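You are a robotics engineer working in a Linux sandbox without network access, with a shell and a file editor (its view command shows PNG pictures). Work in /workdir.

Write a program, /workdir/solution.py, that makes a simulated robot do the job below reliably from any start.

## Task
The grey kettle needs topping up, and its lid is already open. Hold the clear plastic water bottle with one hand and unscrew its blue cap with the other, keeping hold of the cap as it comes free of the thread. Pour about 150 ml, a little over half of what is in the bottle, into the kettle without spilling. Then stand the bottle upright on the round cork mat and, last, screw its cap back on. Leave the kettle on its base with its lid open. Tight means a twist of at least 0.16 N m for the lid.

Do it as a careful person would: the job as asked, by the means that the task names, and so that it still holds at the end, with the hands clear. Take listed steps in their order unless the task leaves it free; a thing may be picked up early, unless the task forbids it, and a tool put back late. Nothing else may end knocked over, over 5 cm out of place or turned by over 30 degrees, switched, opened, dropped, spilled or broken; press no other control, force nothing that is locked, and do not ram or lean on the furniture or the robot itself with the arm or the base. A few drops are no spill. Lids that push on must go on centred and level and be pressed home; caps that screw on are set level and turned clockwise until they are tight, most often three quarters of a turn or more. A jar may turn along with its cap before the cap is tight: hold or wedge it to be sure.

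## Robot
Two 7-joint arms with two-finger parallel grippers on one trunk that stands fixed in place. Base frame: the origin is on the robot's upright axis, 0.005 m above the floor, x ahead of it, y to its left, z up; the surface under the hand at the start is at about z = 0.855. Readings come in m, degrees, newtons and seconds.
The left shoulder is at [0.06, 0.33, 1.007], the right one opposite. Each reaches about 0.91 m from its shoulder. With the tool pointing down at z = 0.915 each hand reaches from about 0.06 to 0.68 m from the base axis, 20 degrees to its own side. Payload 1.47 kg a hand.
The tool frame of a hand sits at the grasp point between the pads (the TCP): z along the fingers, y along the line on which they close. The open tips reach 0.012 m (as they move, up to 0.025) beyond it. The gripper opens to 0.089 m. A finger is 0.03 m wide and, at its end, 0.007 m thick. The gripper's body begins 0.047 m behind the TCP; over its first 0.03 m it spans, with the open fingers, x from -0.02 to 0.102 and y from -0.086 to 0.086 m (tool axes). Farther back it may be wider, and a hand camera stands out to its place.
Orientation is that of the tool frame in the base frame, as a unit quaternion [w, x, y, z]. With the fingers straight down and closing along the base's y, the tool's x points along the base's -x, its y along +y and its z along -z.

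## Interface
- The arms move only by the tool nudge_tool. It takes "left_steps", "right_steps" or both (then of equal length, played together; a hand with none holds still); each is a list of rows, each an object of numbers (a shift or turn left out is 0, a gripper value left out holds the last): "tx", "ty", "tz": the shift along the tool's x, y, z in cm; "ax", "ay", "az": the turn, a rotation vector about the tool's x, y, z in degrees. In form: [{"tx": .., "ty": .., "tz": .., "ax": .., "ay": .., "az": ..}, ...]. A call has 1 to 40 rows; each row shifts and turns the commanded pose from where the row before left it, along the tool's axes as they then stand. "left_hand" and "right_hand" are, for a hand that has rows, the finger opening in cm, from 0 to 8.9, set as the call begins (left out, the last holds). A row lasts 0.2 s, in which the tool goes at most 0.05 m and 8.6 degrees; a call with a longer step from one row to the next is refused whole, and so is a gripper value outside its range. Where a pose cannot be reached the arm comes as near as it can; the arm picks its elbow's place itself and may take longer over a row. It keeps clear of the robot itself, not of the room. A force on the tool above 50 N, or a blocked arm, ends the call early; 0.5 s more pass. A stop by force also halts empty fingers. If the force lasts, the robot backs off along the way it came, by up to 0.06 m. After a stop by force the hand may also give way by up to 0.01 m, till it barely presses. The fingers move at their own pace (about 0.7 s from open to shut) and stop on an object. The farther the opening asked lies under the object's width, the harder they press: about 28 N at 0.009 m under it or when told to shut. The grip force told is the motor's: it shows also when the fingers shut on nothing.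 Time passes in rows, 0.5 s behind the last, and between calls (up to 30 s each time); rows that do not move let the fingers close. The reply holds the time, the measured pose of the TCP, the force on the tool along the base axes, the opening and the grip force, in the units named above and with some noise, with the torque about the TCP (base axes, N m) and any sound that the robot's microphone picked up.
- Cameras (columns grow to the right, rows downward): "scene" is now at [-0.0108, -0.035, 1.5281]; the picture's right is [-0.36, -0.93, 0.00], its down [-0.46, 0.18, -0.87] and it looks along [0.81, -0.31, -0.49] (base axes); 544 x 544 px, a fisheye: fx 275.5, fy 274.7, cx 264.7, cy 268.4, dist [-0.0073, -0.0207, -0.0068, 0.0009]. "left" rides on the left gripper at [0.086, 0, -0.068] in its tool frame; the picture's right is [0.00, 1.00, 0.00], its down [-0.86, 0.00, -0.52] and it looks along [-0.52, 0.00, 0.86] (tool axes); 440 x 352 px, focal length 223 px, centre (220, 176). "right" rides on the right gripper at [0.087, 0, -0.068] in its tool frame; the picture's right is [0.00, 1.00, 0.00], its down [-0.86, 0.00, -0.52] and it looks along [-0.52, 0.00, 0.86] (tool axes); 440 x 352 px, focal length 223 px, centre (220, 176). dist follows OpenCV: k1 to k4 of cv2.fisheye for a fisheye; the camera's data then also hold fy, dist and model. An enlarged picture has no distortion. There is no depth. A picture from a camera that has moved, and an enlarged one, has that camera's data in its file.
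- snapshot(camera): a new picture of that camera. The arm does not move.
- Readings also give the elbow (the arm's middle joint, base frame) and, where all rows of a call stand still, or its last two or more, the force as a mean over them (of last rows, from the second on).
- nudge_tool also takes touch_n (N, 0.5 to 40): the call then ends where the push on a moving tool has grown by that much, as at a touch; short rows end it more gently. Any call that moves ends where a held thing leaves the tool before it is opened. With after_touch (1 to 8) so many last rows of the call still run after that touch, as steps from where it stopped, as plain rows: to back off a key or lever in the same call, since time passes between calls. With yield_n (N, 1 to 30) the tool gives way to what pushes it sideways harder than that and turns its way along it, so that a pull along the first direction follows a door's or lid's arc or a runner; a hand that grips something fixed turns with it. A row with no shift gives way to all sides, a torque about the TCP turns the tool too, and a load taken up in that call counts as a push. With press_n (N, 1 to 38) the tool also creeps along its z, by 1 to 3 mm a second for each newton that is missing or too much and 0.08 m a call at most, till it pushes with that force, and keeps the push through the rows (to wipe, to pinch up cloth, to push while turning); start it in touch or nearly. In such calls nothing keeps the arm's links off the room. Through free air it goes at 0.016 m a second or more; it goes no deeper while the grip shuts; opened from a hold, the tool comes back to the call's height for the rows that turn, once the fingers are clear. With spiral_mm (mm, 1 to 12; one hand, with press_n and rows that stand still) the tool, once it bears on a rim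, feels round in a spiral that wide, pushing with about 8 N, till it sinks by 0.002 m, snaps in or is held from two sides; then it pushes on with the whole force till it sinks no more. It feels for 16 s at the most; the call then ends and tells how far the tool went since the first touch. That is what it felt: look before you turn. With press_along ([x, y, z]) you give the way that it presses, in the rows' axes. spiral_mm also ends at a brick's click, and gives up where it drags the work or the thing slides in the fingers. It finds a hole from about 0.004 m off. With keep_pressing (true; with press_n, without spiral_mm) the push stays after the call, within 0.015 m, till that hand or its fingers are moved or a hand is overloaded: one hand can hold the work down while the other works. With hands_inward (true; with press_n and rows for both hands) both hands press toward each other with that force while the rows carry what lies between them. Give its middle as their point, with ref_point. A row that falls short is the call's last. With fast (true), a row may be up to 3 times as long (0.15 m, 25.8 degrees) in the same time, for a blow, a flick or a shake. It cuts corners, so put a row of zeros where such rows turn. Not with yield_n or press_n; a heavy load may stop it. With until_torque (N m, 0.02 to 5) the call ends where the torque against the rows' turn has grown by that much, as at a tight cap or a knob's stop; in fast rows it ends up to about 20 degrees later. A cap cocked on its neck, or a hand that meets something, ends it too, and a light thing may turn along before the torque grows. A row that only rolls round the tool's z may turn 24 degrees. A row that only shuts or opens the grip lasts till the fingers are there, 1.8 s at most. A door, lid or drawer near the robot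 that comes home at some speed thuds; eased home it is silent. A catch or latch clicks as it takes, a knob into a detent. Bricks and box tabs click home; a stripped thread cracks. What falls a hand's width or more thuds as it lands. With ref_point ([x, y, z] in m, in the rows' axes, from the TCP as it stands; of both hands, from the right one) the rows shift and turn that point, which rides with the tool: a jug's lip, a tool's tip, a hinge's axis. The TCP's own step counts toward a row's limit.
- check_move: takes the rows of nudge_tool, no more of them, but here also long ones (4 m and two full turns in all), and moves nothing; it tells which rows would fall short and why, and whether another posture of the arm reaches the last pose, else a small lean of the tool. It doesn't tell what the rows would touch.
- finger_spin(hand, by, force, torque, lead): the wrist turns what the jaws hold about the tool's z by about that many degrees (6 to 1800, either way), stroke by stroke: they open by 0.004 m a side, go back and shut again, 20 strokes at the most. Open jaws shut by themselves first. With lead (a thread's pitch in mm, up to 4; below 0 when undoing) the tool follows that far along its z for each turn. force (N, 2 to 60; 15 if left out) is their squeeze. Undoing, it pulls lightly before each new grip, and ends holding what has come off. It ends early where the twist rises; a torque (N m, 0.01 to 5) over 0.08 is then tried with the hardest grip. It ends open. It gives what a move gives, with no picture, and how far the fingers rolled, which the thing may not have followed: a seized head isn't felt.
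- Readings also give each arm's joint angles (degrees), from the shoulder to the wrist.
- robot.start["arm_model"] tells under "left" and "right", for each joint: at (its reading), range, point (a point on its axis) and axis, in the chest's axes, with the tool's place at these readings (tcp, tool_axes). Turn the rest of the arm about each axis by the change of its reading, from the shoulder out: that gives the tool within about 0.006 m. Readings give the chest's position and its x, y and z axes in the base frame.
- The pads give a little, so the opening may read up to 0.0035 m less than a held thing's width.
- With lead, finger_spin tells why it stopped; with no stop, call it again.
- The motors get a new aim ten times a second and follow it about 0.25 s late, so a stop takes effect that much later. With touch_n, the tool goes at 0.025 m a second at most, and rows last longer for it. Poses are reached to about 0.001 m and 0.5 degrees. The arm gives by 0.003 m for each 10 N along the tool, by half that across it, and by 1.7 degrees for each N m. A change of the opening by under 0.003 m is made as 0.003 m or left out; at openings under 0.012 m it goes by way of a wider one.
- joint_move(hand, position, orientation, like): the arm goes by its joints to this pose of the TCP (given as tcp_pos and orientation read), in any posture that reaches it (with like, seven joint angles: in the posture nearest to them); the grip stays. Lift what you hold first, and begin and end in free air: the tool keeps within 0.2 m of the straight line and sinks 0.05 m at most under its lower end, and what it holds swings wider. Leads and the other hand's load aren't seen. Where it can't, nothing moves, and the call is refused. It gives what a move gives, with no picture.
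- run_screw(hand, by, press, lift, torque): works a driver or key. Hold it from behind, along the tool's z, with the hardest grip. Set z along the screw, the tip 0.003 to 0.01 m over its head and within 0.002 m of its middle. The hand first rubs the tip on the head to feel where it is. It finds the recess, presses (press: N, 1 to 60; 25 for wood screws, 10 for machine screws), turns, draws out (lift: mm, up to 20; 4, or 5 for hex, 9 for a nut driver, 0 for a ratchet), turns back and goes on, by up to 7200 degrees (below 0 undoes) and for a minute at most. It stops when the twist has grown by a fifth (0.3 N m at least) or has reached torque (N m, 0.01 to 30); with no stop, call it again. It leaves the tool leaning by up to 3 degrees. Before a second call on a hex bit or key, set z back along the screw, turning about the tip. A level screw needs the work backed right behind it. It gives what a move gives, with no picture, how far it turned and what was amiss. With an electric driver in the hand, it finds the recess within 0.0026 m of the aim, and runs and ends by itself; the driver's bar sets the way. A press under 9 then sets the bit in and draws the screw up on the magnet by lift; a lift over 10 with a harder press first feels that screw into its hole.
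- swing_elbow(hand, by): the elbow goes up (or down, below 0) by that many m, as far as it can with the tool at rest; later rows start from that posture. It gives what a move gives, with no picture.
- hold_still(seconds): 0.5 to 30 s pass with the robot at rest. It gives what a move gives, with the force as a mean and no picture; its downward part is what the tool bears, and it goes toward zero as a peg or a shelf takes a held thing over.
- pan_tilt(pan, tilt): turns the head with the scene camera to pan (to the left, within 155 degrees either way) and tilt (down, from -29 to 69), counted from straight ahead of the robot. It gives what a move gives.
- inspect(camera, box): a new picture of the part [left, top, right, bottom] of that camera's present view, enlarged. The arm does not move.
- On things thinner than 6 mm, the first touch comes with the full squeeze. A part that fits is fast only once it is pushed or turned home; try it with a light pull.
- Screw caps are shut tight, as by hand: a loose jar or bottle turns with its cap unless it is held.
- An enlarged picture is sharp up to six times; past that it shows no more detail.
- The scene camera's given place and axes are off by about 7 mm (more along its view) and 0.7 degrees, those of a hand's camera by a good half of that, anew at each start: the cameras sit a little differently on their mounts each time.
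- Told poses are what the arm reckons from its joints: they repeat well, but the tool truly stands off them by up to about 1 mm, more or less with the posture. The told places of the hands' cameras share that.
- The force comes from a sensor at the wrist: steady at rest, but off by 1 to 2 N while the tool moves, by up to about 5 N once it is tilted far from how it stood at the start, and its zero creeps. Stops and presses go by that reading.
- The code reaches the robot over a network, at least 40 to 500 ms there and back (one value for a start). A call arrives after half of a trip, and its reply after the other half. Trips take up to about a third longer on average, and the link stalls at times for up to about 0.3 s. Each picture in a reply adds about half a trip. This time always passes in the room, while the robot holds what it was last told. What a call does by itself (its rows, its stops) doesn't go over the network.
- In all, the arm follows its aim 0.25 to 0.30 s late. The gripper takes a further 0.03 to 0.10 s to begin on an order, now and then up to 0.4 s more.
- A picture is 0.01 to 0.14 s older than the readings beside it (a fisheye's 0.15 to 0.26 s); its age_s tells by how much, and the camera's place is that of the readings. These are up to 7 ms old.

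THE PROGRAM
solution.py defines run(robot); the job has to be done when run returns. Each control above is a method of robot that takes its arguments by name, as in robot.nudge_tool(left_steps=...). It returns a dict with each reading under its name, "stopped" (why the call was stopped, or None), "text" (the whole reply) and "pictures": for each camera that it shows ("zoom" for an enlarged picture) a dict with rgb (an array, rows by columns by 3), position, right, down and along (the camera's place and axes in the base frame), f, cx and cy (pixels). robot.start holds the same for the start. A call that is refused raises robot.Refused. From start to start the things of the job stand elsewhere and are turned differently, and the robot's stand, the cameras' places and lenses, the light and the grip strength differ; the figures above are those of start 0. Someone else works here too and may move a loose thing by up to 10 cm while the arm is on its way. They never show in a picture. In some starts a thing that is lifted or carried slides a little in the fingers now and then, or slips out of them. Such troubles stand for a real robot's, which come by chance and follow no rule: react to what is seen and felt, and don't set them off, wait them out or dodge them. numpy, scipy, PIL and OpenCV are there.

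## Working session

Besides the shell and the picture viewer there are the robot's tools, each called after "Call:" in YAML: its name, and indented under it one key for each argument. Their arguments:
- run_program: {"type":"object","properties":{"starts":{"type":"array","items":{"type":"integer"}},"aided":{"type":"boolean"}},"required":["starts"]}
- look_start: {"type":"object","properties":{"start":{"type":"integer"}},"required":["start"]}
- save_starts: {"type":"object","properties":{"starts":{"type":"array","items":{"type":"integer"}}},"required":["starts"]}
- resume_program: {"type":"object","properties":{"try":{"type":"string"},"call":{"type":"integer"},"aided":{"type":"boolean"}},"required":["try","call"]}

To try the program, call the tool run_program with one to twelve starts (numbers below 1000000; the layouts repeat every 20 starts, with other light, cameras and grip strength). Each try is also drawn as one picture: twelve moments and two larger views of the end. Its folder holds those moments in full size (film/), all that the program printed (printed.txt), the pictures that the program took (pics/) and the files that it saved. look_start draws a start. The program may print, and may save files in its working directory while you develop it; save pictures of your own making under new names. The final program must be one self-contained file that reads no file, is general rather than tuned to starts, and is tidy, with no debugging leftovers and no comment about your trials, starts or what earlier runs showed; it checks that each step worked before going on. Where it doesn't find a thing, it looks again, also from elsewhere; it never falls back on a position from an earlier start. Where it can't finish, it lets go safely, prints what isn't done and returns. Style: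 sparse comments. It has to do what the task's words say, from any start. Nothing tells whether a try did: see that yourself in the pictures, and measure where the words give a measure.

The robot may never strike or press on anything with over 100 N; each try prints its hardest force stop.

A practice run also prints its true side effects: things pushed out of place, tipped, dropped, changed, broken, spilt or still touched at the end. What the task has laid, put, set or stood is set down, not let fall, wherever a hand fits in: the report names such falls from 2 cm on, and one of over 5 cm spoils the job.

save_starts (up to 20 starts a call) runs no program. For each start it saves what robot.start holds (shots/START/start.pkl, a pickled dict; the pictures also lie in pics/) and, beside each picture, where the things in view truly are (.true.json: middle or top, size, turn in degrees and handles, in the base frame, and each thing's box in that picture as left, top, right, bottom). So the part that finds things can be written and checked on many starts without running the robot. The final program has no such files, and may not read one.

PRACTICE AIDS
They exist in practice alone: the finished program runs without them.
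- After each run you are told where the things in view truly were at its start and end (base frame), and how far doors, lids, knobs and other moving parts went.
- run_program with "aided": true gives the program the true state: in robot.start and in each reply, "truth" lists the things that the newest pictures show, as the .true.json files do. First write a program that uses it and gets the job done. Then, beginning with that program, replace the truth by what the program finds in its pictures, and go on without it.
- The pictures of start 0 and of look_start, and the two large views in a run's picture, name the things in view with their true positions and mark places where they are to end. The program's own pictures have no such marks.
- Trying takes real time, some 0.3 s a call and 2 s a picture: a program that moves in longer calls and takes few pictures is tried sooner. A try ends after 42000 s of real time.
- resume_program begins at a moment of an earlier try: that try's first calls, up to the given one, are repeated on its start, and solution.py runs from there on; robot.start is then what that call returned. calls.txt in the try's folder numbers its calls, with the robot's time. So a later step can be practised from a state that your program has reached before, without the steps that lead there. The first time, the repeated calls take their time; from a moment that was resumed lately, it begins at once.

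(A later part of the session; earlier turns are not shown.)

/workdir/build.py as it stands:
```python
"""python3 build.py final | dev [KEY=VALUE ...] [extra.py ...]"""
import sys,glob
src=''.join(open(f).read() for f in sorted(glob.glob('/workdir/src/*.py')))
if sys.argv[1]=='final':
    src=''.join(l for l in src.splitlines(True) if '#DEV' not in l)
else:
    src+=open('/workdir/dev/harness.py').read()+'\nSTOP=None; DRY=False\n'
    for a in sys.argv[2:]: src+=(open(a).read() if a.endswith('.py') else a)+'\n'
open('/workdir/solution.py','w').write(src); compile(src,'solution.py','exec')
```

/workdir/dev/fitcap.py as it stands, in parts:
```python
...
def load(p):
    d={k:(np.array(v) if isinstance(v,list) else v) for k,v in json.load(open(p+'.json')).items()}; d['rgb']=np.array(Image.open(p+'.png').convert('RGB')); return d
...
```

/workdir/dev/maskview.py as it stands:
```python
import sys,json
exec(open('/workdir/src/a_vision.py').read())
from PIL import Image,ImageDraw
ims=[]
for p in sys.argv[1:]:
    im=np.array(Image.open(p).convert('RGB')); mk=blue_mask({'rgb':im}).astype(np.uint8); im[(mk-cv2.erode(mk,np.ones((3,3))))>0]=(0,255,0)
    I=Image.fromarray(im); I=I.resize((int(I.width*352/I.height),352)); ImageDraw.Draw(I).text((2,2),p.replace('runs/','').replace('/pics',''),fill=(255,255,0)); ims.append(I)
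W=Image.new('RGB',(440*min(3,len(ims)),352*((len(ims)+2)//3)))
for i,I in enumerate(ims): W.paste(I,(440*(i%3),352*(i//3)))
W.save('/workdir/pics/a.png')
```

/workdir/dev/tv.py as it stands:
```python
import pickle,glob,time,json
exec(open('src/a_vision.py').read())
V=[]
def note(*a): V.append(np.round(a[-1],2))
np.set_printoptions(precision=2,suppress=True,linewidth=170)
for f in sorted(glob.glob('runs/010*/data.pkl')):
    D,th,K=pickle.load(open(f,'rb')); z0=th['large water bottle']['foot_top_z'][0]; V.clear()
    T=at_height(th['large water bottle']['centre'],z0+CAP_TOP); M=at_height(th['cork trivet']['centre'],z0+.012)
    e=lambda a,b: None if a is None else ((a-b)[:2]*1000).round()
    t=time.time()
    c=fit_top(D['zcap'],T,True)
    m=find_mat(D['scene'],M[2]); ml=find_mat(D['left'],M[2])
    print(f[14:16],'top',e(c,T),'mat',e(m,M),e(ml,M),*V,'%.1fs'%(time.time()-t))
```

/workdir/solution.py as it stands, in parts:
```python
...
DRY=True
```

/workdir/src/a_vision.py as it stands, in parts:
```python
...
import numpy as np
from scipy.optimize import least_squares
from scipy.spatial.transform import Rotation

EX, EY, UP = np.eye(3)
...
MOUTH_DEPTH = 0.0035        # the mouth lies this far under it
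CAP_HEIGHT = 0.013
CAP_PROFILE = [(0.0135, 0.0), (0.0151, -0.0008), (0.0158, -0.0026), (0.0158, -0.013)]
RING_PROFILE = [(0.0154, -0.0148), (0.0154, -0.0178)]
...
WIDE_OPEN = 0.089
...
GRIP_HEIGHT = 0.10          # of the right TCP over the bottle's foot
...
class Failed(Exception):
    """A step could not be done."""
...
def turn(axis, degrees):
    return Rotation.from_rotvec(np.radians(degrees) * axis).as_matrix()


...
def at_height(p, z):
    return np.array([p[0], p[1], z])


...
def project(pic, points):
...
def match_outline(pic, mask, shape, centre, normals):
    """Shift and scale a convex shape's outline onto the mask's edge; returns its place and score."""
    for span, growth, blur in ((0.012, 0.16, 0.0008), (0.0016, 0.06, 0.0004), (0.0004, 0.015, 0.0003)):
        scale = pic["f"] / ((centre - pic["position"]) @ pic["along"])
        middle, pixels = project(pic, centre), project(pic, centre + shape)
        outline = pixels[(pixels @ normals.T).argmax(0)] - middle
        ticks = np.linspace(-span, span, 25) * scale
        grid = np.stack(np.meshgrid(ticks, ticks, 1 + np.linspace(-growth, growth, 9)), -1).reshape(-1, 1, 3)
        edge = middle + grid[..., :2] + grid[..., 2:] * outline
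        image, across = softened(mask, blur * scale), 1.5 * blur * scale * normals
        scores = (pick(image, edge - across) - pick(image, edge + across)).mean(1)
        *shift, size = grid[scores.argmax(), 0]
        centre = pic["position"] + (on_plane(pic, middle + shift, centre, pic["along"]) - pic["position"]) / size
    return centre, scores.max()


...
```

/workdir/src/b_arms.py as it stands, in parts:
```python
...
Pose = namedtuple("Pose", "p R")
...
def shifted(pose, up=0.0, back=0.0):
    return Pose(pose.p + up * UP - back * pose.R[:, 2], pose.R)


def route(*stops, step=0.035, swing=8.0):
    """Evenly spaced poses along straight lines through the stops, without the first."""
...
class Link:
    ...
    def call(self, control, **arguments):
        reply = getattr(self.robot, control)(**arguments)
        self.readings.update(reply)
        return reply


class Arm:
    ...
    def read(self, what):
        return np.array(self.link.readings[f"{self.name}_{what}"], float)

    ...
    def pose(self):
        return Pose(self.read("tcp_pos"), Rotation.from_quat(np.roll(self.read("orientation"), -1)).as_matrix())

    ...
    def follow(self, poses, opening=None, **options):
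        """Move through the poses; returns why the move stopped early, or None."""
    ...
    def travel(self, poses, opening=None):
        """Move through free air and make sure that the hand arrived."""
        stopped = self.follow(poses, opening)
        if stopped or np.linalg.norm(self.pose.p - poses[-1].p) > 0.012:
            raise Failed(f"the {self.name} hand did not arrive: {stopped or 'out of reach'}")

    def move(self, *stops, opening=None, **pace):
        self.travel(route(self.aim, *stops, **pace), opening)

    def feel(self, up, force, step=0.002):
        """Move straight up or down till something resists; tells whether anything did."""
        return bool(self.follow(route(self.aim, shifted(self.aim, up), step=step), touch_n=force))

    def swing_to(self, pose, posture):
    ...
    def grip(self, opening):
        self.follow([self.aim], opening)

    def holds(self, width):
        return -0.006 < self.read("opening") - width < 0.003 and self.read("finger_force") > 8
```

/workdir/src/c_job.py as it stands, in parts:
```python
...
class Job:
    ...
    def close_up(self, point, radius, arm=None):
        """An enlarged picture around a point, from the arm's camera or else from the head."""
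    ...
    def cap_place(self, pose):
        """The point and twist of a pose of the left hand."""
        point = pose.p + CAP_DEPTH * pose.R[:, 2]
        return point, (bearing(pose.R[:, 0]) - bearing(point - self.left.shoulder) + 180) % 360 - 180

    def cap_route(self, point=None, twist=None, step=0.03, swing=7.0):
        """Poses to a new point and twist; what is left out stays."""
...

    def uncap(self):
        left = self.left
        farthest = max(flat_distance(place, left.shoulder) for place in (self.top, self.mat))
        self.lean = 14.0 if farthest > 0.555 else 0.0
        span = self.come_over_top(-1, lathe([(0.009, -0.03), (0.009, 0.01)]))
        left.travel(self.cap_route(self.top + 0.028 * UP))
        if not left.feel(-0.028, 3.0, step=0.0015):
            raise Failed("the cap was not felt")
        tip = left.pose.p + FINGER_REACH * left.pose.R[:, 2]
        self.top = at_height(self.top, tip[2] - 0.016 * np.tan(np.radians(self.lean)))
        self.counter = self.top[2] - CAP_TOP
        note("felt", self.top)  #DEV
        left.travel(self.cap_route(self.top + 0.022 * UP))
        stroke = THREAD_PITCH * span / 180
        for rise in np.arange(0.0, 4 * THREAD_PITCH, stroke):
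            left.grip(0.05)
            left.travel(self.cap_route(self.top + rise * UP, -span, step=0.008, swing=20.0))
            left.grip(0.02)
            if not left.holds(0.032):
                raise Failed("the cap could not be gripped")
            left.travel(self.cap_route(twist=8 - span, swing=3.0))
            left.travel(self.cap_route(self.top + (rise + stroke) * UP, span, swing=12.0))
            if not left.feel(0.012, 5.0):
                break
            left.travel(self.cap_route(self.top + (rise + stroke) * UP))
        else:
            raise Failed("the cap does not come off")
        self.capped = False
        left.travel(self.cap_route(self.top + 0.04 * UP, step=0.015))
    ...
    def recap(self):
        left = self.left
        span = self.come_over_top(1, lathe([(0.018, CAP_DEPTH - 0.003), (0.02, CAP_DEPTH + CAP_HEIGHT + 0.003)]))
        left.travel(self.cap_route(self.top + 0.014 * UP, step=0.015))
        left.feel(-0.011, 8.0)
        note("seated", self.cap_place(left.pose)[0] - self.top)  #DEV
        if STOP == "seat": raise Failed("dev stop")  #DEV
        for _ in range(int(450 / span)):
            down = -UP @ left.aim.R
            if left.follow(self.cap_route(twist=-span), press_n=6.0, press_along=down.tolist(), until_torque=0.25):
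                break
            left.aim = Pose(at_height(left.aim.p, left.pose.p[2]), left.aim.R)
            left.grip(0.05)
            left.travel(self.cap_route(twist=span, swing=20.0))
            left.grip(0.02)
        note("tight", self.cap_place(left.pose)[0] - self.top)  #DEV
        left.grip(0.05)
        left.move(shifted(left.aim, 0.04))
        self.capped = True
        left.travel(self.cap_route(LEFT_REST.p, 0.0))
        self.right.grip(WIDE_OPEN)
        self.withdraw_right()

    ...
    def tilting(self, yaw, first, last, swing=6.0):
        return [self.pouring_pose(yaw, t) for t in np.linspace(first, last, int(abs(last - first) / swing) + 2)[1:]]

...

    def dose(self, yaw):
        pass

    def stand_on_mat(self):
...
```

```bash
cd /workdir && python3 - <<'EOF'
s=open('/workdir/src/b_arms.py').read()
s=s.replace('''        return bool(self.follow(route(self.aim, shifted(self.aim, up), step=step), touch_n=force))
''','''        start = self.aim
        stopped = self.follow(route(start, shifted(start, up), step=step), touch_n=force)
        self.aim = shifted(start, self.aim.p[2] - start.p[2])
        return bool(stopped)

    def trim(self):
        """Take out what the hand stands off its aim."""
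        goal, self.aim = self.aim, Pose(self.pose.p, self.aim.R)
        if np.linalg.norm(goal.p - self.aim.p) > 0.0008:
            self.follow([goal])
        self.aim = goal
''')
open('/workdir/src/b_arms.py','w').write(s)
s=open('/workdir/src/c_job.py').read()
s=s.replace('''            left.travel(self.cap_route(self.top + rise * UP, -span, step=0.008, swing=20.0))
            left.grip(0.02)
            if not left.holds(0.032):
                raise Failed("the cap could not be gripped")
''','''            self.grip_cap(rise, -span)
''').replace('''            left.grip(0.05)
            self.grip_cap''','''            self.grip_cap''')
s=s.replace('''    def uncap(self):''','''    def grip_cap(self, rise, twist):
        """Take a fresh grip on the cap, which sits `rise` above its tight seat."""
        left = self.left
        left.grip(CAP_WIDTH + 0.018)
        left.travel(self.cap_route(self.top + rise * UP, twist, step=0.008, swing=20.0))
        left.trim()
        left.grip(CAP_WIDTH - 0.012)
        if not left.holds(CAP_WIDTH):
            raise Failed("the cap could not be gripped")

    def uncap(self):''')
s=s.replace('''            left.aim = Pose(at_height(left.aim.p, left.pose.p[2]), left.aim.R)
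            left.grip(0.05)
            left.travel(self.cap_route(twist=span, swing=20.0))
            left.grip(0.02)
''','''            left.aim = Pose(at_height(left.aim.p, left.pose.p[2] - 0.004), left.aim.R)
            self.grip_cap(self.cap_place(left.pose)[0][2] - self.top[2], span)
''').replace('''        left.feel(-0.011, 8.0)
''','''        left.trim()
        left.feel(-0.011, 8.0)
''').replace("holds(0.032)","holds(CAP_WIDTH)")
s=s.replace('''    def dose(self, yaw):
        pass
''','''    def weigh(self):
        """The time and the right hand's load in millilitres, up to an offset that each move changes."""
        reply = self.link.call("hold_still", seconds=0.5)
        return reply["time_s"], -reply["right_mean force"][2] / 0.00981

    def dose(self, yaw):
        right = self.right
        if DRY: return  #DEV
        right.travel(self.tilting(yaw, 0, 70))
        self.close_up(self.kettle + 0.05 * UP, 0.1)  #DEV
        right.travel(self.tilting(yaw, 70, 86, 3.0))
        note("W", 86, *self.weigh())
        right.travel(self.tilting(yaw, 86, 95, 3.1))
        t0, w0 = self.weigh()
        note("W", 95, t0, w0)
        for _ in range(9):
            t, w = self.weigh()
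            note("W", 95, t, w)
            if w0 - w > 125:
                break
        self.close_up(self.kettle + 0.05 * UP, 0.1)  #DEV
        right.travel(self.tilting(yaw, 95, 0))
        note("W", 0, *self.weigh())
''')
open('/workdir/src/c_job.py','w').write(s)
s=open('/workdir/src/a_vision.py').read()
s=s.replace("CAP_HEIGHT = 0.013\n","CAP_WIDTH, CAP_HEIGHT = 0.032, 0.013\n").replace("from scipy.optimize import least_squares\n","")
open('/workdir/src/a_vision.py','w').write(s)
EOF
cat > dev/level.py <<'EOF'
# level pictures (and optional weighing) before and after
WEIGH=0
def _level(job,tag):
    import pickle
    r=job.right; g=r.aim
    r.grip(WIDE_OPEN); r.move(shifted(g,0,0.045),shifted(g,-0.02,0.06))
    foot=g.p-GRIP_HEIGHT*UP
    pic=job.close_up(foot+0.05*UP,0.06,r); pickle.dump((pic,foot,r.pose.R),open('level_%s.pkl'%tag,'wb'))
    r.move(shifted(g,0,0.045),g)
    ws=[]
    def two():
        a=job.weigh()[1]; r.move(Pose(r.aim.p,r.aim.R@turn(EX,1.0)),r.aim); return (a+job.weigh()[1])/2
    if WEIGH:
        tare=two()
        for i in range(WEIGH):
            r.grip(0.056); r.move(shifted(g,0.007)); w=two(); r.move(shifted(g,0.001),step=0.002); r.grip(0.08); r.move(g); t2=two(); ws.append(w-(tare+t2)/2); tare=t2
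        note('WEIGHED',tag,np.round(ws),np.mean(ws))
    r.grip(0.056)
_tb_=Job.take_bottle; _sm_=Job.stand_on_mat
def _take(self): _tb_(self); _level(self,'a')
def _stand(self): _sm_(self); _level(self,'b')
Job.take_bottle=_take; Job.stand_on_mat=_stand
EOF
python3 dev/maskview.py $(ls runs/015_start1/pics/*zoom.png | tail -2) $(ls runs/015_start4/pics/*zoom.png | tail -1); python3 build.py dev dev/level.py WEIGH=5
```

```text
(no output)
```

View /workdir/pics/a.png

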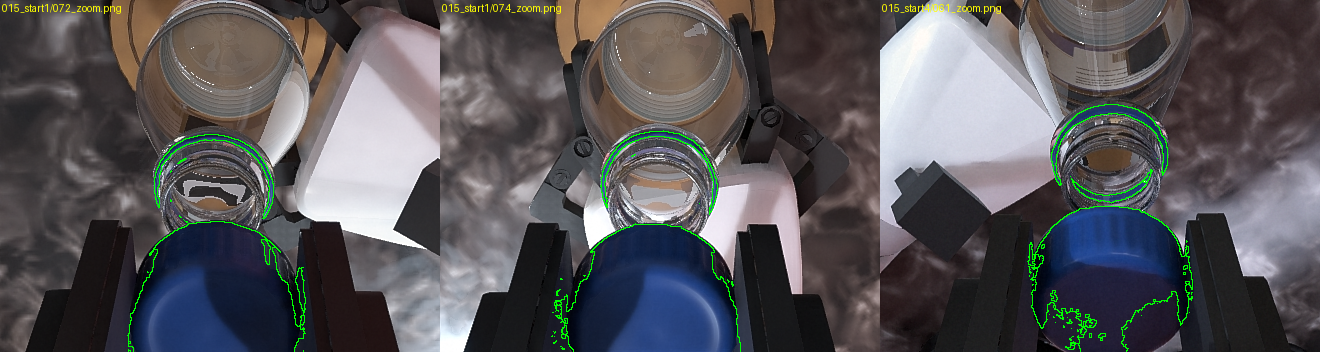

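```bash
cd /workdir && python3 - <<'EOF'
s=open('/workdir/src/a_vision.py').read()
s=s.replace('''    for span, growth, blur in ((0.012''','''    swell = round(0.0005 * pic["f"] / np.linalg.norm(centre - pic["position"]))
    mask = cv2.distanceTransform(1 - mask, cv2.DIST_L2, 5) <= swell
    for span, growth, blur in ((0.012''').replace("edge = middle + grid[..., :2] + grid[..., 2:] * outline\n","edge = middle + grid[..., :2] + grid[..., 2:] * outline + swell * normals\n")
open('/workdir/src/a_vision.py','w').write(s)
EOF
python3 dev/tv.py | head -4; python3 build.py dev dev/level.py WEIGH=5
```

```text
20 top [ 9. -9.] mat [ 8. -4.] [-10.   6.] [0.7] 0.8 0.82 0.2s
21 top [11. -6.] mat [16. -8.] [-8.  8.] [0.67 0.24] 0.6 0.77 0.2s
23 top [10.  2.] mat [7. 5.] [-3. -5.] [0.71 0.17] 0.65 0.85 0.2s
25 top [ 3. -9.] mat [ 5. -7.] [-12.  -0.] [0.62] 0.69 0.83 0.2s
```

Call:
run_program:
  starts: [4,7]
  aided: true

```text
start 4: the program ran to its end; ended at 265 s after 204 calls; force stops 0; side effects: none; picture: runs/016_start4/film.png
truly, at the start (base frame, m): large water bottle middle [0.422, -0.032, 0.994], turned -53.0 degrees; kettle middle [0.658, -0.17, 0.983], turned -87.0 degrees; cork trivet middle [0.416, 0.214, 0.875], turned 126.0 degrees; lid middle [0.422, -0.032, 1.116], turned -53.0 degrees; kettle lid middle [0.66, -0.192, 1.141], turned to 82.0 degrees (shut 0.0, open 82.0)
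truly, at the end (base frame, m): large water bottle middle [0.421, 0.215, 1.006], turned -49.0 degrees; kettle middle [0.658, -0.17, 0.983], turned -87.0 degrees; cork trivet middle [0.416, 0.214, 0.875], turned 126.0 degrees; lid middle [0.421, 0.215, 1.128], turned 19.0 degrees; kettle lid middle [0.66, -0.192, 1.141], turned to 81.9 degrees (shut 0.0, open 82.0)
truly, parts that move: kettle lid turns from 0 (shut) to 82 (open) degrees: 82 at the start, 81.9 to 82 on the way, 81.9 at the end; kettle switch turns from 0 (shut) to 14 (open) degrees: 0 at the start, 0 to 0 on the way, 0 at the end; kitchen top drawer slides from 0 (shut) to 384 (open) mm: 0 at the start, 0 to 0 on the way, 0 at the end; kitchen third drawer slides from 0 (shut) to 384 (open) mm: 0 at the start, 0 to 0 on the way, 0 at the end; cooker front left knob turns from 0 (shut) to 160 (open) degrees: 0 at the start, 0 to 0 on the way, 0 at the end; cooker gas cock turns from 0 (shut) to 90 (open) degrees: 90 at the start, 90 to 90 on the way, 90 at the end

start 7: the program ran to its end; ended at 286 s after 193 calls; force stops 0; side effects: big water bottle tipped; spilled 20 ml or g; big water bottle/cap is still touched; something was spilt; picture: runs/016_start7/film.png
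truly, at the start (base frame, m): large water bottle middle [0.342, 0.015, 0.991], turned 92.0 degrees; kettle middle [0.577, -0.262, 0.979], turned -91.0 degrees; cork trivet middle [0.418, 0.292, 0.872], turned -60.0 degrees; lid middle [0.342, 0.015, 1.113], turned 92.0 degrees; kettle lid middle [0.577, -0.284, 1.138], turned to 82.0 degrees (shut 0.0, open 82.0)
truly, at the end (base frame, m): large water bottle middle [0.618, 0.467, 0.901], turned -166.0 degrees; kettle middle [0.577, -0.262, 0.979], turned -91.0 degrees; cork trivet middle [0.417, 0.311, 0.872], turned -60.0 degrees; lid middle [0.42, 0.29, 1.184], turned 27.0 degrees; pot lid middle [0.534, 0.588, 0.884], turned -91.0 degrees; plastic beaker middle [0.738, 0.118, 0.926], turned -91.0 degrees; seedling crate middle [0.8, 0.387, 1.041], turned -91.0 degrees; seedling crate middle [0.8, 0.387, 0.924], turned -91.0 degrees
truly, parts that move: kettle lid turns from 0 (shut) to 82 (open) degrees: 82 at the start, 81.9 to 82 on the way, 81.9 at the end; water heater igniter button slides from 0 (shut) to 2 (open) mm: -0 at the start, -0 to -0 on the way, -0 at the end; water heater knob turns from 0 (shut) to 170 (open) degrees: 0 at the start, 0 to 0 on the way, 0 at the end; kettle switch turns from 0 (shut) to 14 (open) degrees: 0 at the start, 0 to 0 on the way, 0 at the end; kitchen top drawer slides from 0 (shut) to 384 (open) mm: 0 at the start, 0 to 0 on the way, 0 at the end; kitchen third drawer slides from 0 (shut) to 384 (open) mm: 0 at the start, 0 to 0 on the way, 0 at the end; water heater gas cock turns from 0 (shut) to 90 (open) degrees: -0 at the start, -0 to -0 on the way, -0 at the end
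Stopped: the bottle's top was not seen from above. Not done: screw the cap back on.
```

```bash
cd /workdir; for s in 4 7; do echo "== $s"; grep -h WEIGHED runs/016_start$s/log.txt; sed -n '/pour the water/,/top on mat/p' runs/016_start$s/log.txt | grep -v -E 'snapsh|fit_top|find_' | sed -E 's/ q \[[^]]*\]//' | cut -c1-230; done
```

```text
== 4
  * WEIGHED a [428. 421. 396. 427. 445.] 423.3945
  * WEIGHED b [246. 274. 275. 272. 290.] 271.5596
  * ===== pour the water
100 inspec camera=scene t None w2
  * ring from head [ 0.4196 -0.0322  1.1219] [ 0.4241 -0.0311  1.1219]
102 inspec camera=scene t None w2
  * kettle [ 0.6553 -0.1407  1.0794] in hand [0.155  0.0006 0.0013]
103 nudge_ right=3 t 131.1 w4 [0.4228, -0.0325, 0.9928] F [0.2, 0.0, -4.0] M [0.01, -0.03, 0.03] o 0.0651
      T large water bottle [0.423, -0.032, 1.02] -55.0 0
      T lid [0.329, 0.42, 1.284] 164.0 0
  * plan pour 60 0.6843
104 nudge_ right=5 t 132.8 w5 [0.5028, -0.0536, 0.9919] F [-0.2, 0.3, -4.0] M [0.0, -0.02, -0.06] o 0.0651
      T large water bottle [0.503, -0.053, 1.019] -75.0 0
105 nudge_ right=12 t 136.0 w10 [0.5182, -0.0626, 1.0908] F [-0.2, -0.2, -3.7] M [-0.05, -0.08, -0.01] o 0.0651
      T large water bottle [0.541, -0.074, 1.1] -101.0 70
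106 inspec camera=scene t None w1
      T large water bottle [0.541, -0.075, 1.1] -101.0 70
107 nudge_ right=6 t 138.0 w29 [0.5116, -0.0583, 1.1138] F [0.1, 0.0, -4.0] M [0.01, -0.03, 0.0] o 0.0651
      T large water bottle [0.535, -0.071, 1.116] -116.0 86
108 hold_s seconds=0.5 t 139.2 w49 [0.5116, -0.0583, 1.1138] F [0.09, -0.02, -3.98] M [0.0, -0.02, 0.0] o 0.0651
  * W 86 139.2 405.7085
109 nudge_ right=3 t 140.4 w73 [0.5111, -0.0584, 1.1377] F [-0.2, 0.0, -3.5] M [0.0, 0.04, -0.03] o 0.0651
      T large water bottle [0.535, -0.071, 1.135] -125.0 95
110 hold_s seconds=0.5 t 141.5 w69 [0.5115, -0.0585, 1.138] F [-0.02, 0.09, -3.42] M [0.02, 0.01, -0.05] o 0.0651
      T large water bottle [0.535, -0.071, 1.135] -124.0 95
  * W 95 141.5 348.6239
111 hold_s seconds=0.5 t 142.6 w60 [0.5115, -0.0585, 1.1379] F [-0.01, 0.07, -3.09] M [0.04, 0.01, -0.01] o 0.0651
  * W 95 142.6 314.9847
112 hold_s seconds=0.5 t 143.7 w56 [0.5115, -0.0585, 1.1379] F [-0.01, 0.08, -2.85] M [0.02, 0.01, -0.03] o 0.0651
  * W 95 143.7 290.5199
113 hold_s seconds=0.5 t 144.8 w51 [0.5115, -0.0585, 1.138] F [0.0, 0.09, -2.7] M [0.01, 0.02, 0.0] o 0.0651
  * W 95 144.8 275.2294
114 hold_s seconds=0.5 t 145.9 w48 [0.5115, -0.0585, 1.138] F [0.0, 0.1, -2.6] M [0.02, 0.02, -0.02] o 0.0651
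  * W 95 145.9 265.0357
115 hold_s seconds=0.5 t 147.0 w46 [0.5115, -0.0585, 1.138] F [0.0, 0.09, -2.53] M [0.01, 0.02, -0.01] o 0.0651
  * W 95 147.0 257.9001
116 hold_s seconds=0.5 t 148.2 w40 [0.5115, -0.0585, 1.138] F [0.0, 0.11, -2.44] M [0.03, 0.01, -0.02] o 0.0651
  * W 95 148.2 248.7258
117 hold_s seconds=0.5 t 149.2 w33 [0.5115, -0.0585, 1.138] F [-0.01, 0.11, -2.41] M [0.02, 0.01, 0.0] o 0.0651
  * W 95 149.2 245.6677
118 hold_s seconds=0.5 t 150.3 w36 [0.5115, -0.0585, 1.138] F [-0.01, 0.13, -2.38] M [0.01, 0.02, -0.03] o 0.0651
  * W 95 150.3 242.6096
119 hold_s seconds=0.5 t 151.4 w39 [0.5115, -0.0585, 1.138] F [-0.03, 0.14, -2.34] M [0.01, 0.01, -0.03] o 0.0651
  * W 95 151.4 238.5321
120 inspec camera=scene t None w5
121 nudge_ right=16 t 155.5 w136 [0.5028, -0.0541, 0.9925] F [-0.2, 0.0, -2.6] M [-0.01, -0.01, -0.03] o 0.0651
      T large water bottle [0.503, -0.053, 1.019] -75.0 0
122 hold_s seconds=0.5 t 156.6 w15 [0.5029, -0.0539, 0.9926] F [-0.18, 0.01, -2.23] M [-0.04, 0.0, -0.03] o 0.0651
      T large water bottle [0.503, -0.053, 1.02] -75.0 0
  * W 0 156.6 227.3191
  * ===== stand the bottle on the mat
  * mat [0.4217 0.2119 0.8804] plan (np.float64(86.2873123717539), 0.0) 0.8798
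124 nudge_ right=14 t 160.5 w13 [0.4206, 0.2117, 0.9927] F [-0.1, -0.2, -2.1] M [-0.04, -0.03, -0.02] o 0.0651
      T large water bottle [0.42, 0.212, 1.019] -49.0 0
125 nudge_ touch_n=2.5 right=13 t 163.0 w8 [0.4205, 0.2124, 0.979] F [0.0, 0.1, -2.4] M [-0.01, -0.03, 0.0] o 0.0651 !! ["stopped in row 10 (right hand): the force on the tool changed by as much as was asked; the commanded pose no
      T large water bottle [0.42, 0.213, 1.006] -49.0 0
126 nudge_ right_hand=8.9 right=1 t 164.0 w4 [0.4205, 0.2125, 0.9792] F [-0.2, -0.05, -0.02] M [-0.05, -0.04, -0.05] o 0.0889
      T large water bottle [0.421, 0.213, 1.006] -49.0 0
127 nudge_ right_hand=5.6 right=1 t 165.1 w3 [0.4205, 0.2122, 0.9791] F [-0.16, -0.39, 0.51] M [-0.04, -0.03, -0.02] o 0.0651
  * top on mat [0.4212 0.2135 1.1341] 1.1339
== 7
  * WEIGHED a [430. 425. 425. 420. 422.] 424.4139
  * WEIGHED b [-9. -4.  4.  0.  4.] -1.0194
  * ===== pour the water
100 inspec camera=scene t None w3
  * ring from head [0.342  0.0153 1.1185] [0.3428 0.0158 1.1185]
102 inspec camera=scene t None w3
  * kettle [ 0.5703 -0.2265  1.076 ] in hand [0.1543 0.0011 0.0016]
103 nudge_ right=3 t 155.0 w5 [0.342, 0.0146, 0.9899] F [-1.6, -1.7, -4.5] M [0.03, -0.03, -0.26] o 0.0667
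      T large water bottle [0.343, 0.015, 0.999] 94.0 0
  * plan pour 66 0.6745
104 nudge_ right=10 t 158.1 w8 [0.4089, -0.1568, 0.9902] F [-1.8, -1.1, -4.2] M [0.01, -0.02, -0.22] o 0.0664
      T large water bottle [0.41, -0.157, 0.999] 74.0 0
105 nudge_ right=12 t 161.3 w10 [0.4264, -0.1645, 1.0882] F [-1.9, -1.1, -3.9] M [-0.07, -0.14, -0.21] o 0.0667
      T large water bottle [0.434, -0.167, 1.092] 69.0 70
106 inspec camera=scene t None w3
      T large water bottle [0.434, -0.168, 1.091] 69.0 70
107 nudge_ right=6 t 164.0 w34 [0.4188, -0.1609, 1.1116] F [-1.7, -1.3, -4.5] M [-0.01, -0.12, -0.2] o 0.0667
      T large water bottle [0.427, -0.164, 1.113] 67.0 86
108 hold_s seconds=0.5 t 165.3 w71 [0.419, -0.1608, 1.1115] F [-1.84, -1.16, -4.35] M [-0.01, -0.13, -0.24] o 0.0667
  * W 86 165.3 443.4251
109 nudge_ right=3 t 166.8 w74 [0.4191, -0.1613, 1.1355] F [-1.6, -1.3, -4.3] M [0.04, -0.07, -0.18] o 0.0661
      T large water bottle [0.426, -0.166, 1.135] 65.0 95
110 hold_s seconds=0.5 t 168.1 w76 [0.4191, -0.1612, 1.1353] F [-1.64, -1.33, -3.84] M [0.02, -0.08, -0.17] o 0.0661
  * W 95 168.1 391.4373
111 hold_s seconds=0.5 t 169.5 w70 [0.4191, -0.1612, 1.1353] F [-1.64, -1.35, -3.47] M [0.02, -0.07, -0.16] o 0.0661
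      T large water bottle [0.426, -0.165, 1.135] 65.0 95
  * W 95 169.5 353.7207
112 hold_s seconds=0.5 t 170.8 w67 [0.4191, -0.1612, 1.1354] F [-1.62, -1.35, -3.26] M [0.01, -0.06, -0.18] o 0.0661
  * W 95 170.8 332.314
113 hold_s seconds=0.5 t 172.2 w63 [0.4191, -0.1612, 1.1354] F [-1.59, -1.3, -3.16] M [0.04, -0.07, -0.17] o 0.0661
  * W 95 172.2 322.1203
114 hold_s seconds=0.5 t 173.5 w49 [0.4191, -0.1612, 1.1354] F [-1.59, -1.3, -3.08] M [0.02, -0.06, -0.17] o 0.0661
  * W 95 173.5 313.9653
115 hold_s seconds=0.5 t 174.9 w55 [0.4191, -0.1612, 1.1354] F [-1.58, -1.27, -3.0] M [0.04, -0.07, -0.18] o 0.0661
  * W 95 174.9 305.8104
116 hold_s seconds=0.5 t 176.2 w56 [0.4191, -0.1612, 1.1354] F [-1.6, -1.26, -2.95] M [0.01, -0.06, -0.21] o 0.0661
  * W 95 176.2 300.7136
117 hold_s seconds=0.5 t 177.5 w57 [0.4191, -0.1612, 1.1354] F [-1.59, -1.25, -2.93] M [0.03, -0.07, -0.19] o 0.0661
  * W 95 177.5 298.6748
118 hold_s seconds=0.5 t 178.9 w52 [0.4191, -0.1612, 1.1354] F [-1.59, -1.23, -2.93] M [0.03, -0.07, -0.19] o 0.0661
  * W 95 178.9 298.6748
119 hold_s seconds=0.5 t 180.2 w47 [0.4191, -0.1612, 1.1354] F [-1.62, -1.21, -2.88] M [0.03, -0.06, -0.18] o 0.0661
  * W 95 180.2 293.578
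120 inspec camera=scene t None w16
121 nudge_ right=16 t 184.9 w116 [0.4092, -0.1568, 0.9904] F [-1.6, -1.2, -2.8] M [0.02, -0.03, -0.18] o 0.0655
      T large water bottle [0.409, -0.158, 0.999] 78.0 0
122 hold_s seconds=0.5 t 186.2 w17 [0.4091, -0.1567, 0.9905] F [-1.56, -1.15, -2.81] M [0.04, -0.04, -0.18] o 0.0655
  * W 0 186.2 286.4424
  * ===== stand the bottle on the mat
  * mat [0.4194 0.2903 0.877 ] plan (np.float64(89.91112477684533), 0.0) 0.7436
124 nudge_ right=23 t 192.5 w21 [0.4202, 0.2905, 0.9922] F [-1.5, -4.1, 4.1] M [-0.3, -0.06, -0.26] o 0.0653
      T large water bottle [0.421, 0.289, 1.004] 106.0 19
      T cork trivet [0.417, 0.306, 0.872] -60.0 0
125 nudge_ touch_n=2.5 right=13 t 194.0 w5 [0.4201, 0.2905, 0.9923] F [-1.1, -2.6, -0.9] M [-0.01, -0.06, -0.22] o 0.0653 !! ["stopped in row 3 (right hand): the force on the tool changed by as much as was asked; the commanded pos
126 nudge_ right_hand=8.9 right=1 t 195.5 w6 [0.42, 0.2906, 0.9923] F [-1.23, -1.9, -0.77] M [0.05, -0.03, -0.22] o 0.0887
      T large water bottle [0.436, 0.425, 0.904] -167.0 100
      T cork trivet [0.417, 0.311, 0.872] -60.0 0
127 nudge_ right_hand=5.6 right=1 t 197.0 w7 [0.42, 0.2906, 0.9921] F [-1.36, -1.69, -0.4] M [0.05, -0.04, -0.25] o 0.0557
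      T large water bottle [0.644, 0.474, 0.9] -165.0 90
  * top on mat [0.4215 0.2916 1.1464] 1.1305
```

View /workdir/runs/016_start7/film.png

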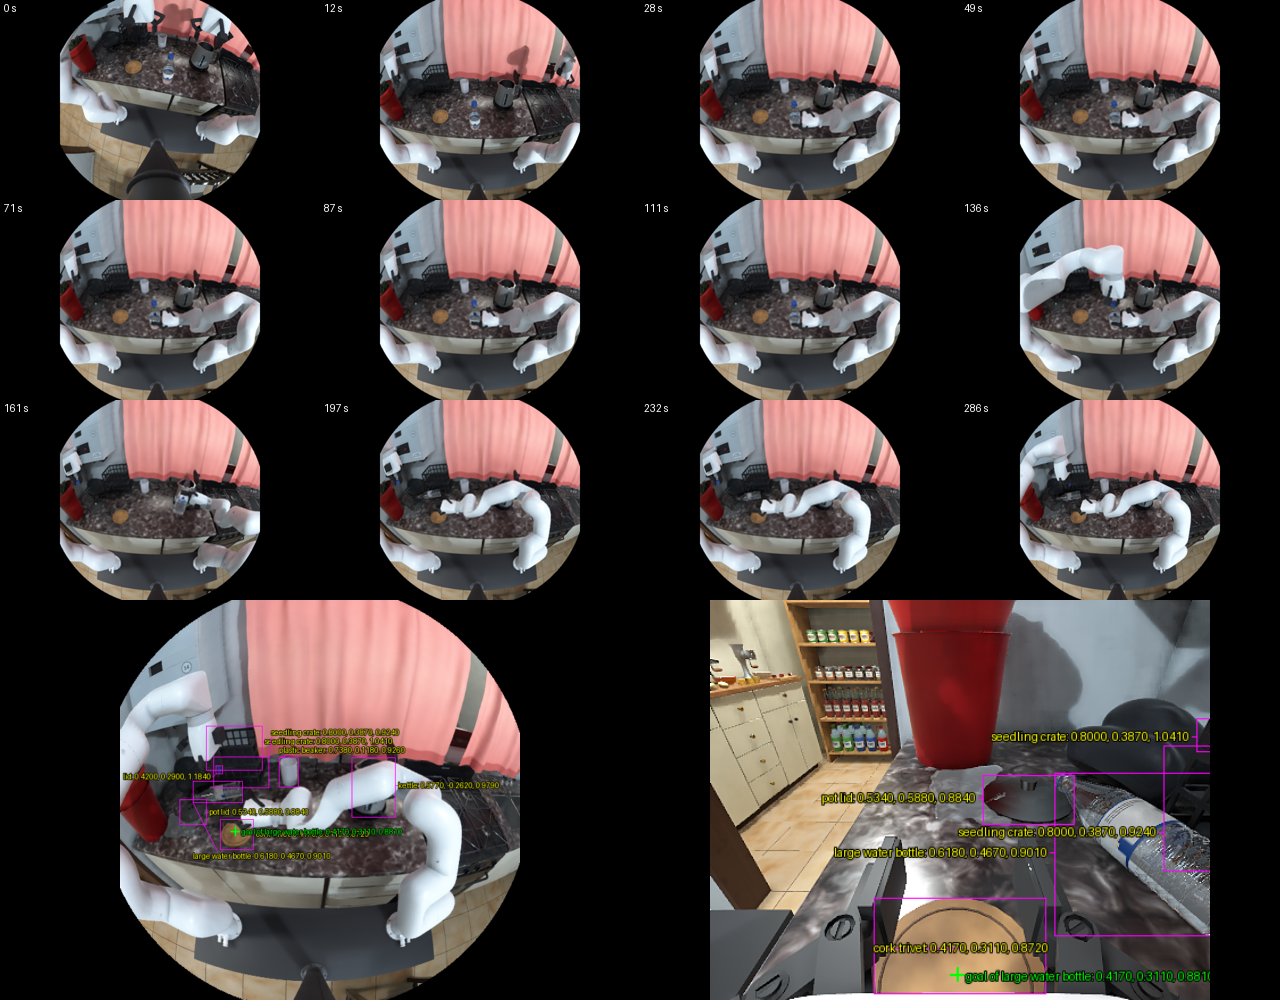

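```bash
cd /workdir
cat > dev/showlevel.py <<'EOF'
import sys,pickle
exec(open('/workdir/src/a_vision.py').read())
from PIL import Image,ImageDraw
ims=[]
for d in sys.argv[1:]:
  for tag in 'ab':
    try: pic,foot,R=pickle.load(open(f'{d}/level_{tag}.pkl','rb'))
    except Exception: continue
    I=Image.fromarray(pic['rgb']).resize((792,634),Image.LANCZOS); D=ImageDraw.Draw(I)
    for h in range(0,100,10):
        u,v=project(pic,foot+h/1000*UP-0.034*R[:,2])*1.8; D.line([u-6,v,u+6,v],fill=(255,255,0)); D.text((u+9,v-5),str(h),fill=(255,255,0))
    D.text((150,2),d+tag,fill=(0,255,0)); ims.append(I.crop((140,0,660,634)))
W=Image.new('RGB',(520*len(ims),634))
for i,I in enumerate(ims): W.paste(I,(520*i,0))
W.save('/workdir/pics/a.png')
EOF
rm runs/016_start7/level_b.pkl; python3 dev/showlevel.py runs/016_start4 runs/016_start7; grep -E '^[0-9]+ (nudge|joint).*' runs/016_start7/log.txt | sed -E 's/ q \[[^]]*\]//' | cut -c1-150 | sed -n '1,12p'; grep -E 'T large' runs/016_start7/log.txt | head -20
```

```text
1 joint_  t 5.8 w9 [0.3298, 0.4202, 1.2898] F [0.4, -0.2, -0.3] M [0.01, 0.06, 0.0] o 0.0887
2 joint_  t 8.1 w4 [0.3296, -0.4402, 1.2905] F [-0.1, 0.5, 0.0] M [-0.08, -0.02, 0.01] o 0.0887
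9 nudge_ right=15 t 17.3 w7 [0.3529, -0.035, 1.1983] F [-1.5, -2.0, -0.2] M [0.0, -0.04, -0.3] o 0.0887
11 nudge_ right=5 t 19.7 w4 [0.383, -0.0396, 1.1874] F [-1.4, -1.9, -0.6] M [0.04, -0.03, -0.23] o 0.0887
13 nudge_ right=5 t 22.2 w4 [0.3294, -0.0324, 1.1976] F [-1.7, -1.4, 0.1] M [-0.03, -0.02, -0.21] o 0.0887
15 nudge_ right=6 t 24.8 w4 [0.3387, -0.0251, 1.0747] F [-1.5, -1.8, -0.1] M [-0.02, -0.02, -0.24] o 0.0887
17 nudge_ right=6 t 27.5 w3 [0.3414, 0.0155, 0.9639] F [-1.9, -2.1, -0.1] M [-0.02, -0.03, -0.3] o 0.0887
19 nudge_ right_hand=5.6 right=1 t 29.5 w5 [0.3415, 0.0148, 0.964] F [-1.68, -2.35, 0.18] M [-0.01, 0.0, -0.29] o 0.0667
20 nudge_ right_hand=8.9 right=1 t 31.0 w3 [0.3414, 0.0148, 0.964] F [-1.75, -2.17, 0.04] M [-0.03, -0.03, -0.3] o 0.0884
21 nudge_ right=3 t 32.5 w2 [0.3377, -0.0457, 0.9448] F [-1.6, -1.9, -0.3] M [0.01, -0.02, -0.27] o 0.0884
23 nudge_ right=3 t 34.5 w3 [0.3414, 0.0151, 0.9646] F [-1.8, -2.0, 0.1] M [-0.04, -0.02, -0.28] o 0.0884
25 nudge_ right=2 t 37.2 w2 [0.3417, 0.0146, 0.9641] F [-1.7, -2.0, 0.1] M [-0.04, -0.03, -0.26] o 0.0884
      T large water bottle [0.342, 0.015, 0.991] 92.0 0
      T large water bottle [0.343, 0.015, 0.991] 92.0 0
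      T large water bottle [0.342, 0.016, 0.997] 92.0 0
      T large water bottle [0.342, 0.015, 0.998] 92.0 0
      T large water bottle [0.343, 0.015, 0.992] 92.0 0
      T large water bottle [0.343, 0.015, 0.991] 92.0 0
      T large water bottle [0.342, 0.016, 0.997] 92.0 0
      T large water bottle [0.343, 0.016, 0.998] 92.0 0
      T large water bottle [0.343, 0.016, 0.997] 92.0 0
      T large water bottle [0.342, 0.016, 0.992] 92.0 0
      T large water bottle [0.343, 0.015, 0.991] 92.0 0
      T large water bottle [0.343, 0.016, 0.991] 92.0 0
      T large water bottle [0.342, 0.015, 0.997] 92.0 0
      T large water bottle [0.342, 0.016, 0.997] 92.0 0
      T large water bottle [0.343, 0.015, 0.991] 92.0 0
      T large water bottle [0.342, 0.015, 0.991] 93.0 0
      T large water bottle [0.343, 0.015, 0.991] 92.0 0
      T large water bottle [0.342, 0.015, 0.998] 92.0 0
      T large water bottle [0.342, 0.016, 0.998] 93.0 0
      T large water bottle [0.343, 0.016, 0.998] 93.0 0
```

View /workdir/pics/a.png

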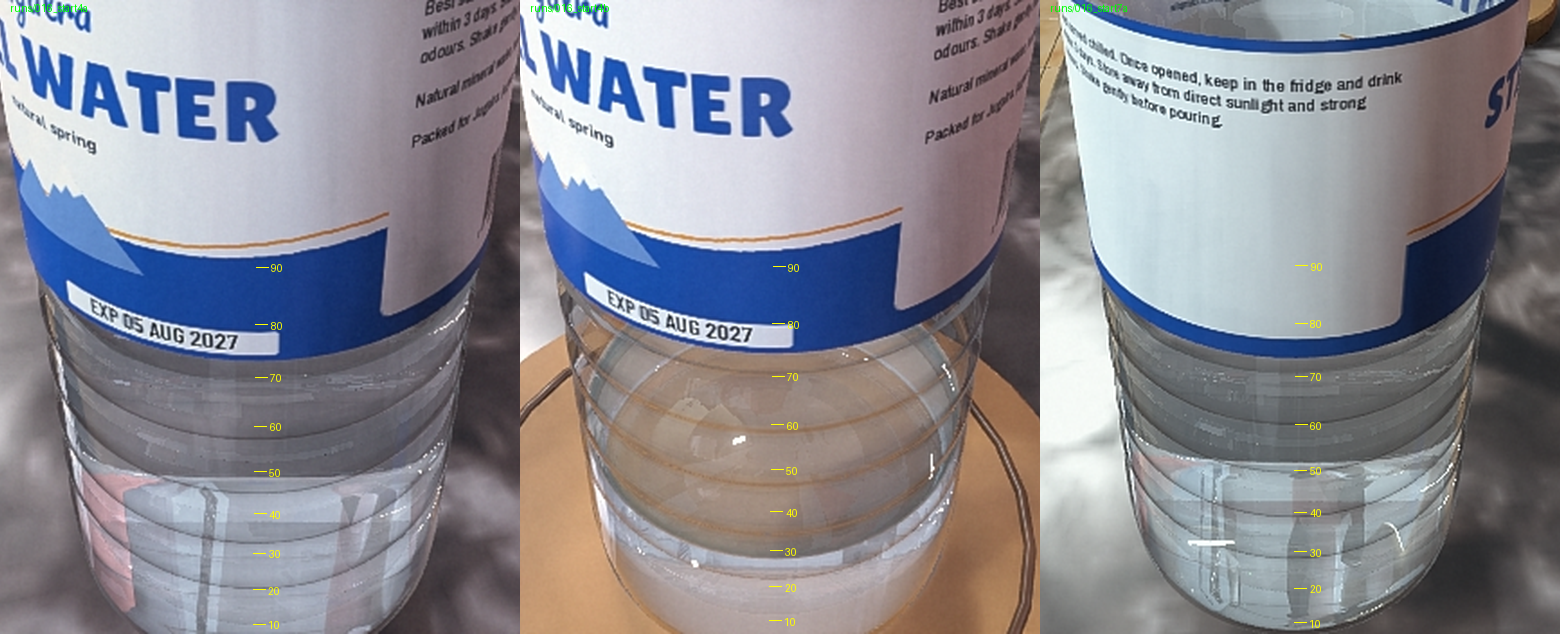

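```bash
cd /workdir && ls runs/016_start4/pics/*zoom.png | tr '\n' ' '; python3 dev/maskview.py $(ls runs/016_start4/pics/*zoom.png | sed -n '14,15p') $(ls runs/016_start7/pics/*zoom.png | sed -n '14,15p') $(ls runs/016_start7/pics/*zoom.png | sed -n '11,12p')
```

```text
runs/016_start4/pics/006_zoom.png runs/016_start4/pics/009_zoom.png runs/016_start4/pics/011_zoom.png runs/016_start4/pics/014_zoom.png runs/016_start4/pics/016_zoom.png runs/016_start4/pics/018_zoom.png runs/016_start4/pics/021_zoom.png runs/016_start4/pics/025_zoom.png runs/016_start4/pics/102_zoom.png runs/016_start4/pics/104_zoom.png runs/016_start4/pics/118_zoom.png runs/016_start4/pics/121_zoom.png runs/016_start4/pics/123_zoom.png runs/016_start4/pics/127_zoom.png runs/016_start4/pics/143_zoom.png runs/016_start4/pics/155_zoom.png runs/016_start4/pics/224_zoom.png runs/016_start4/pics/226_zoom.png 
```

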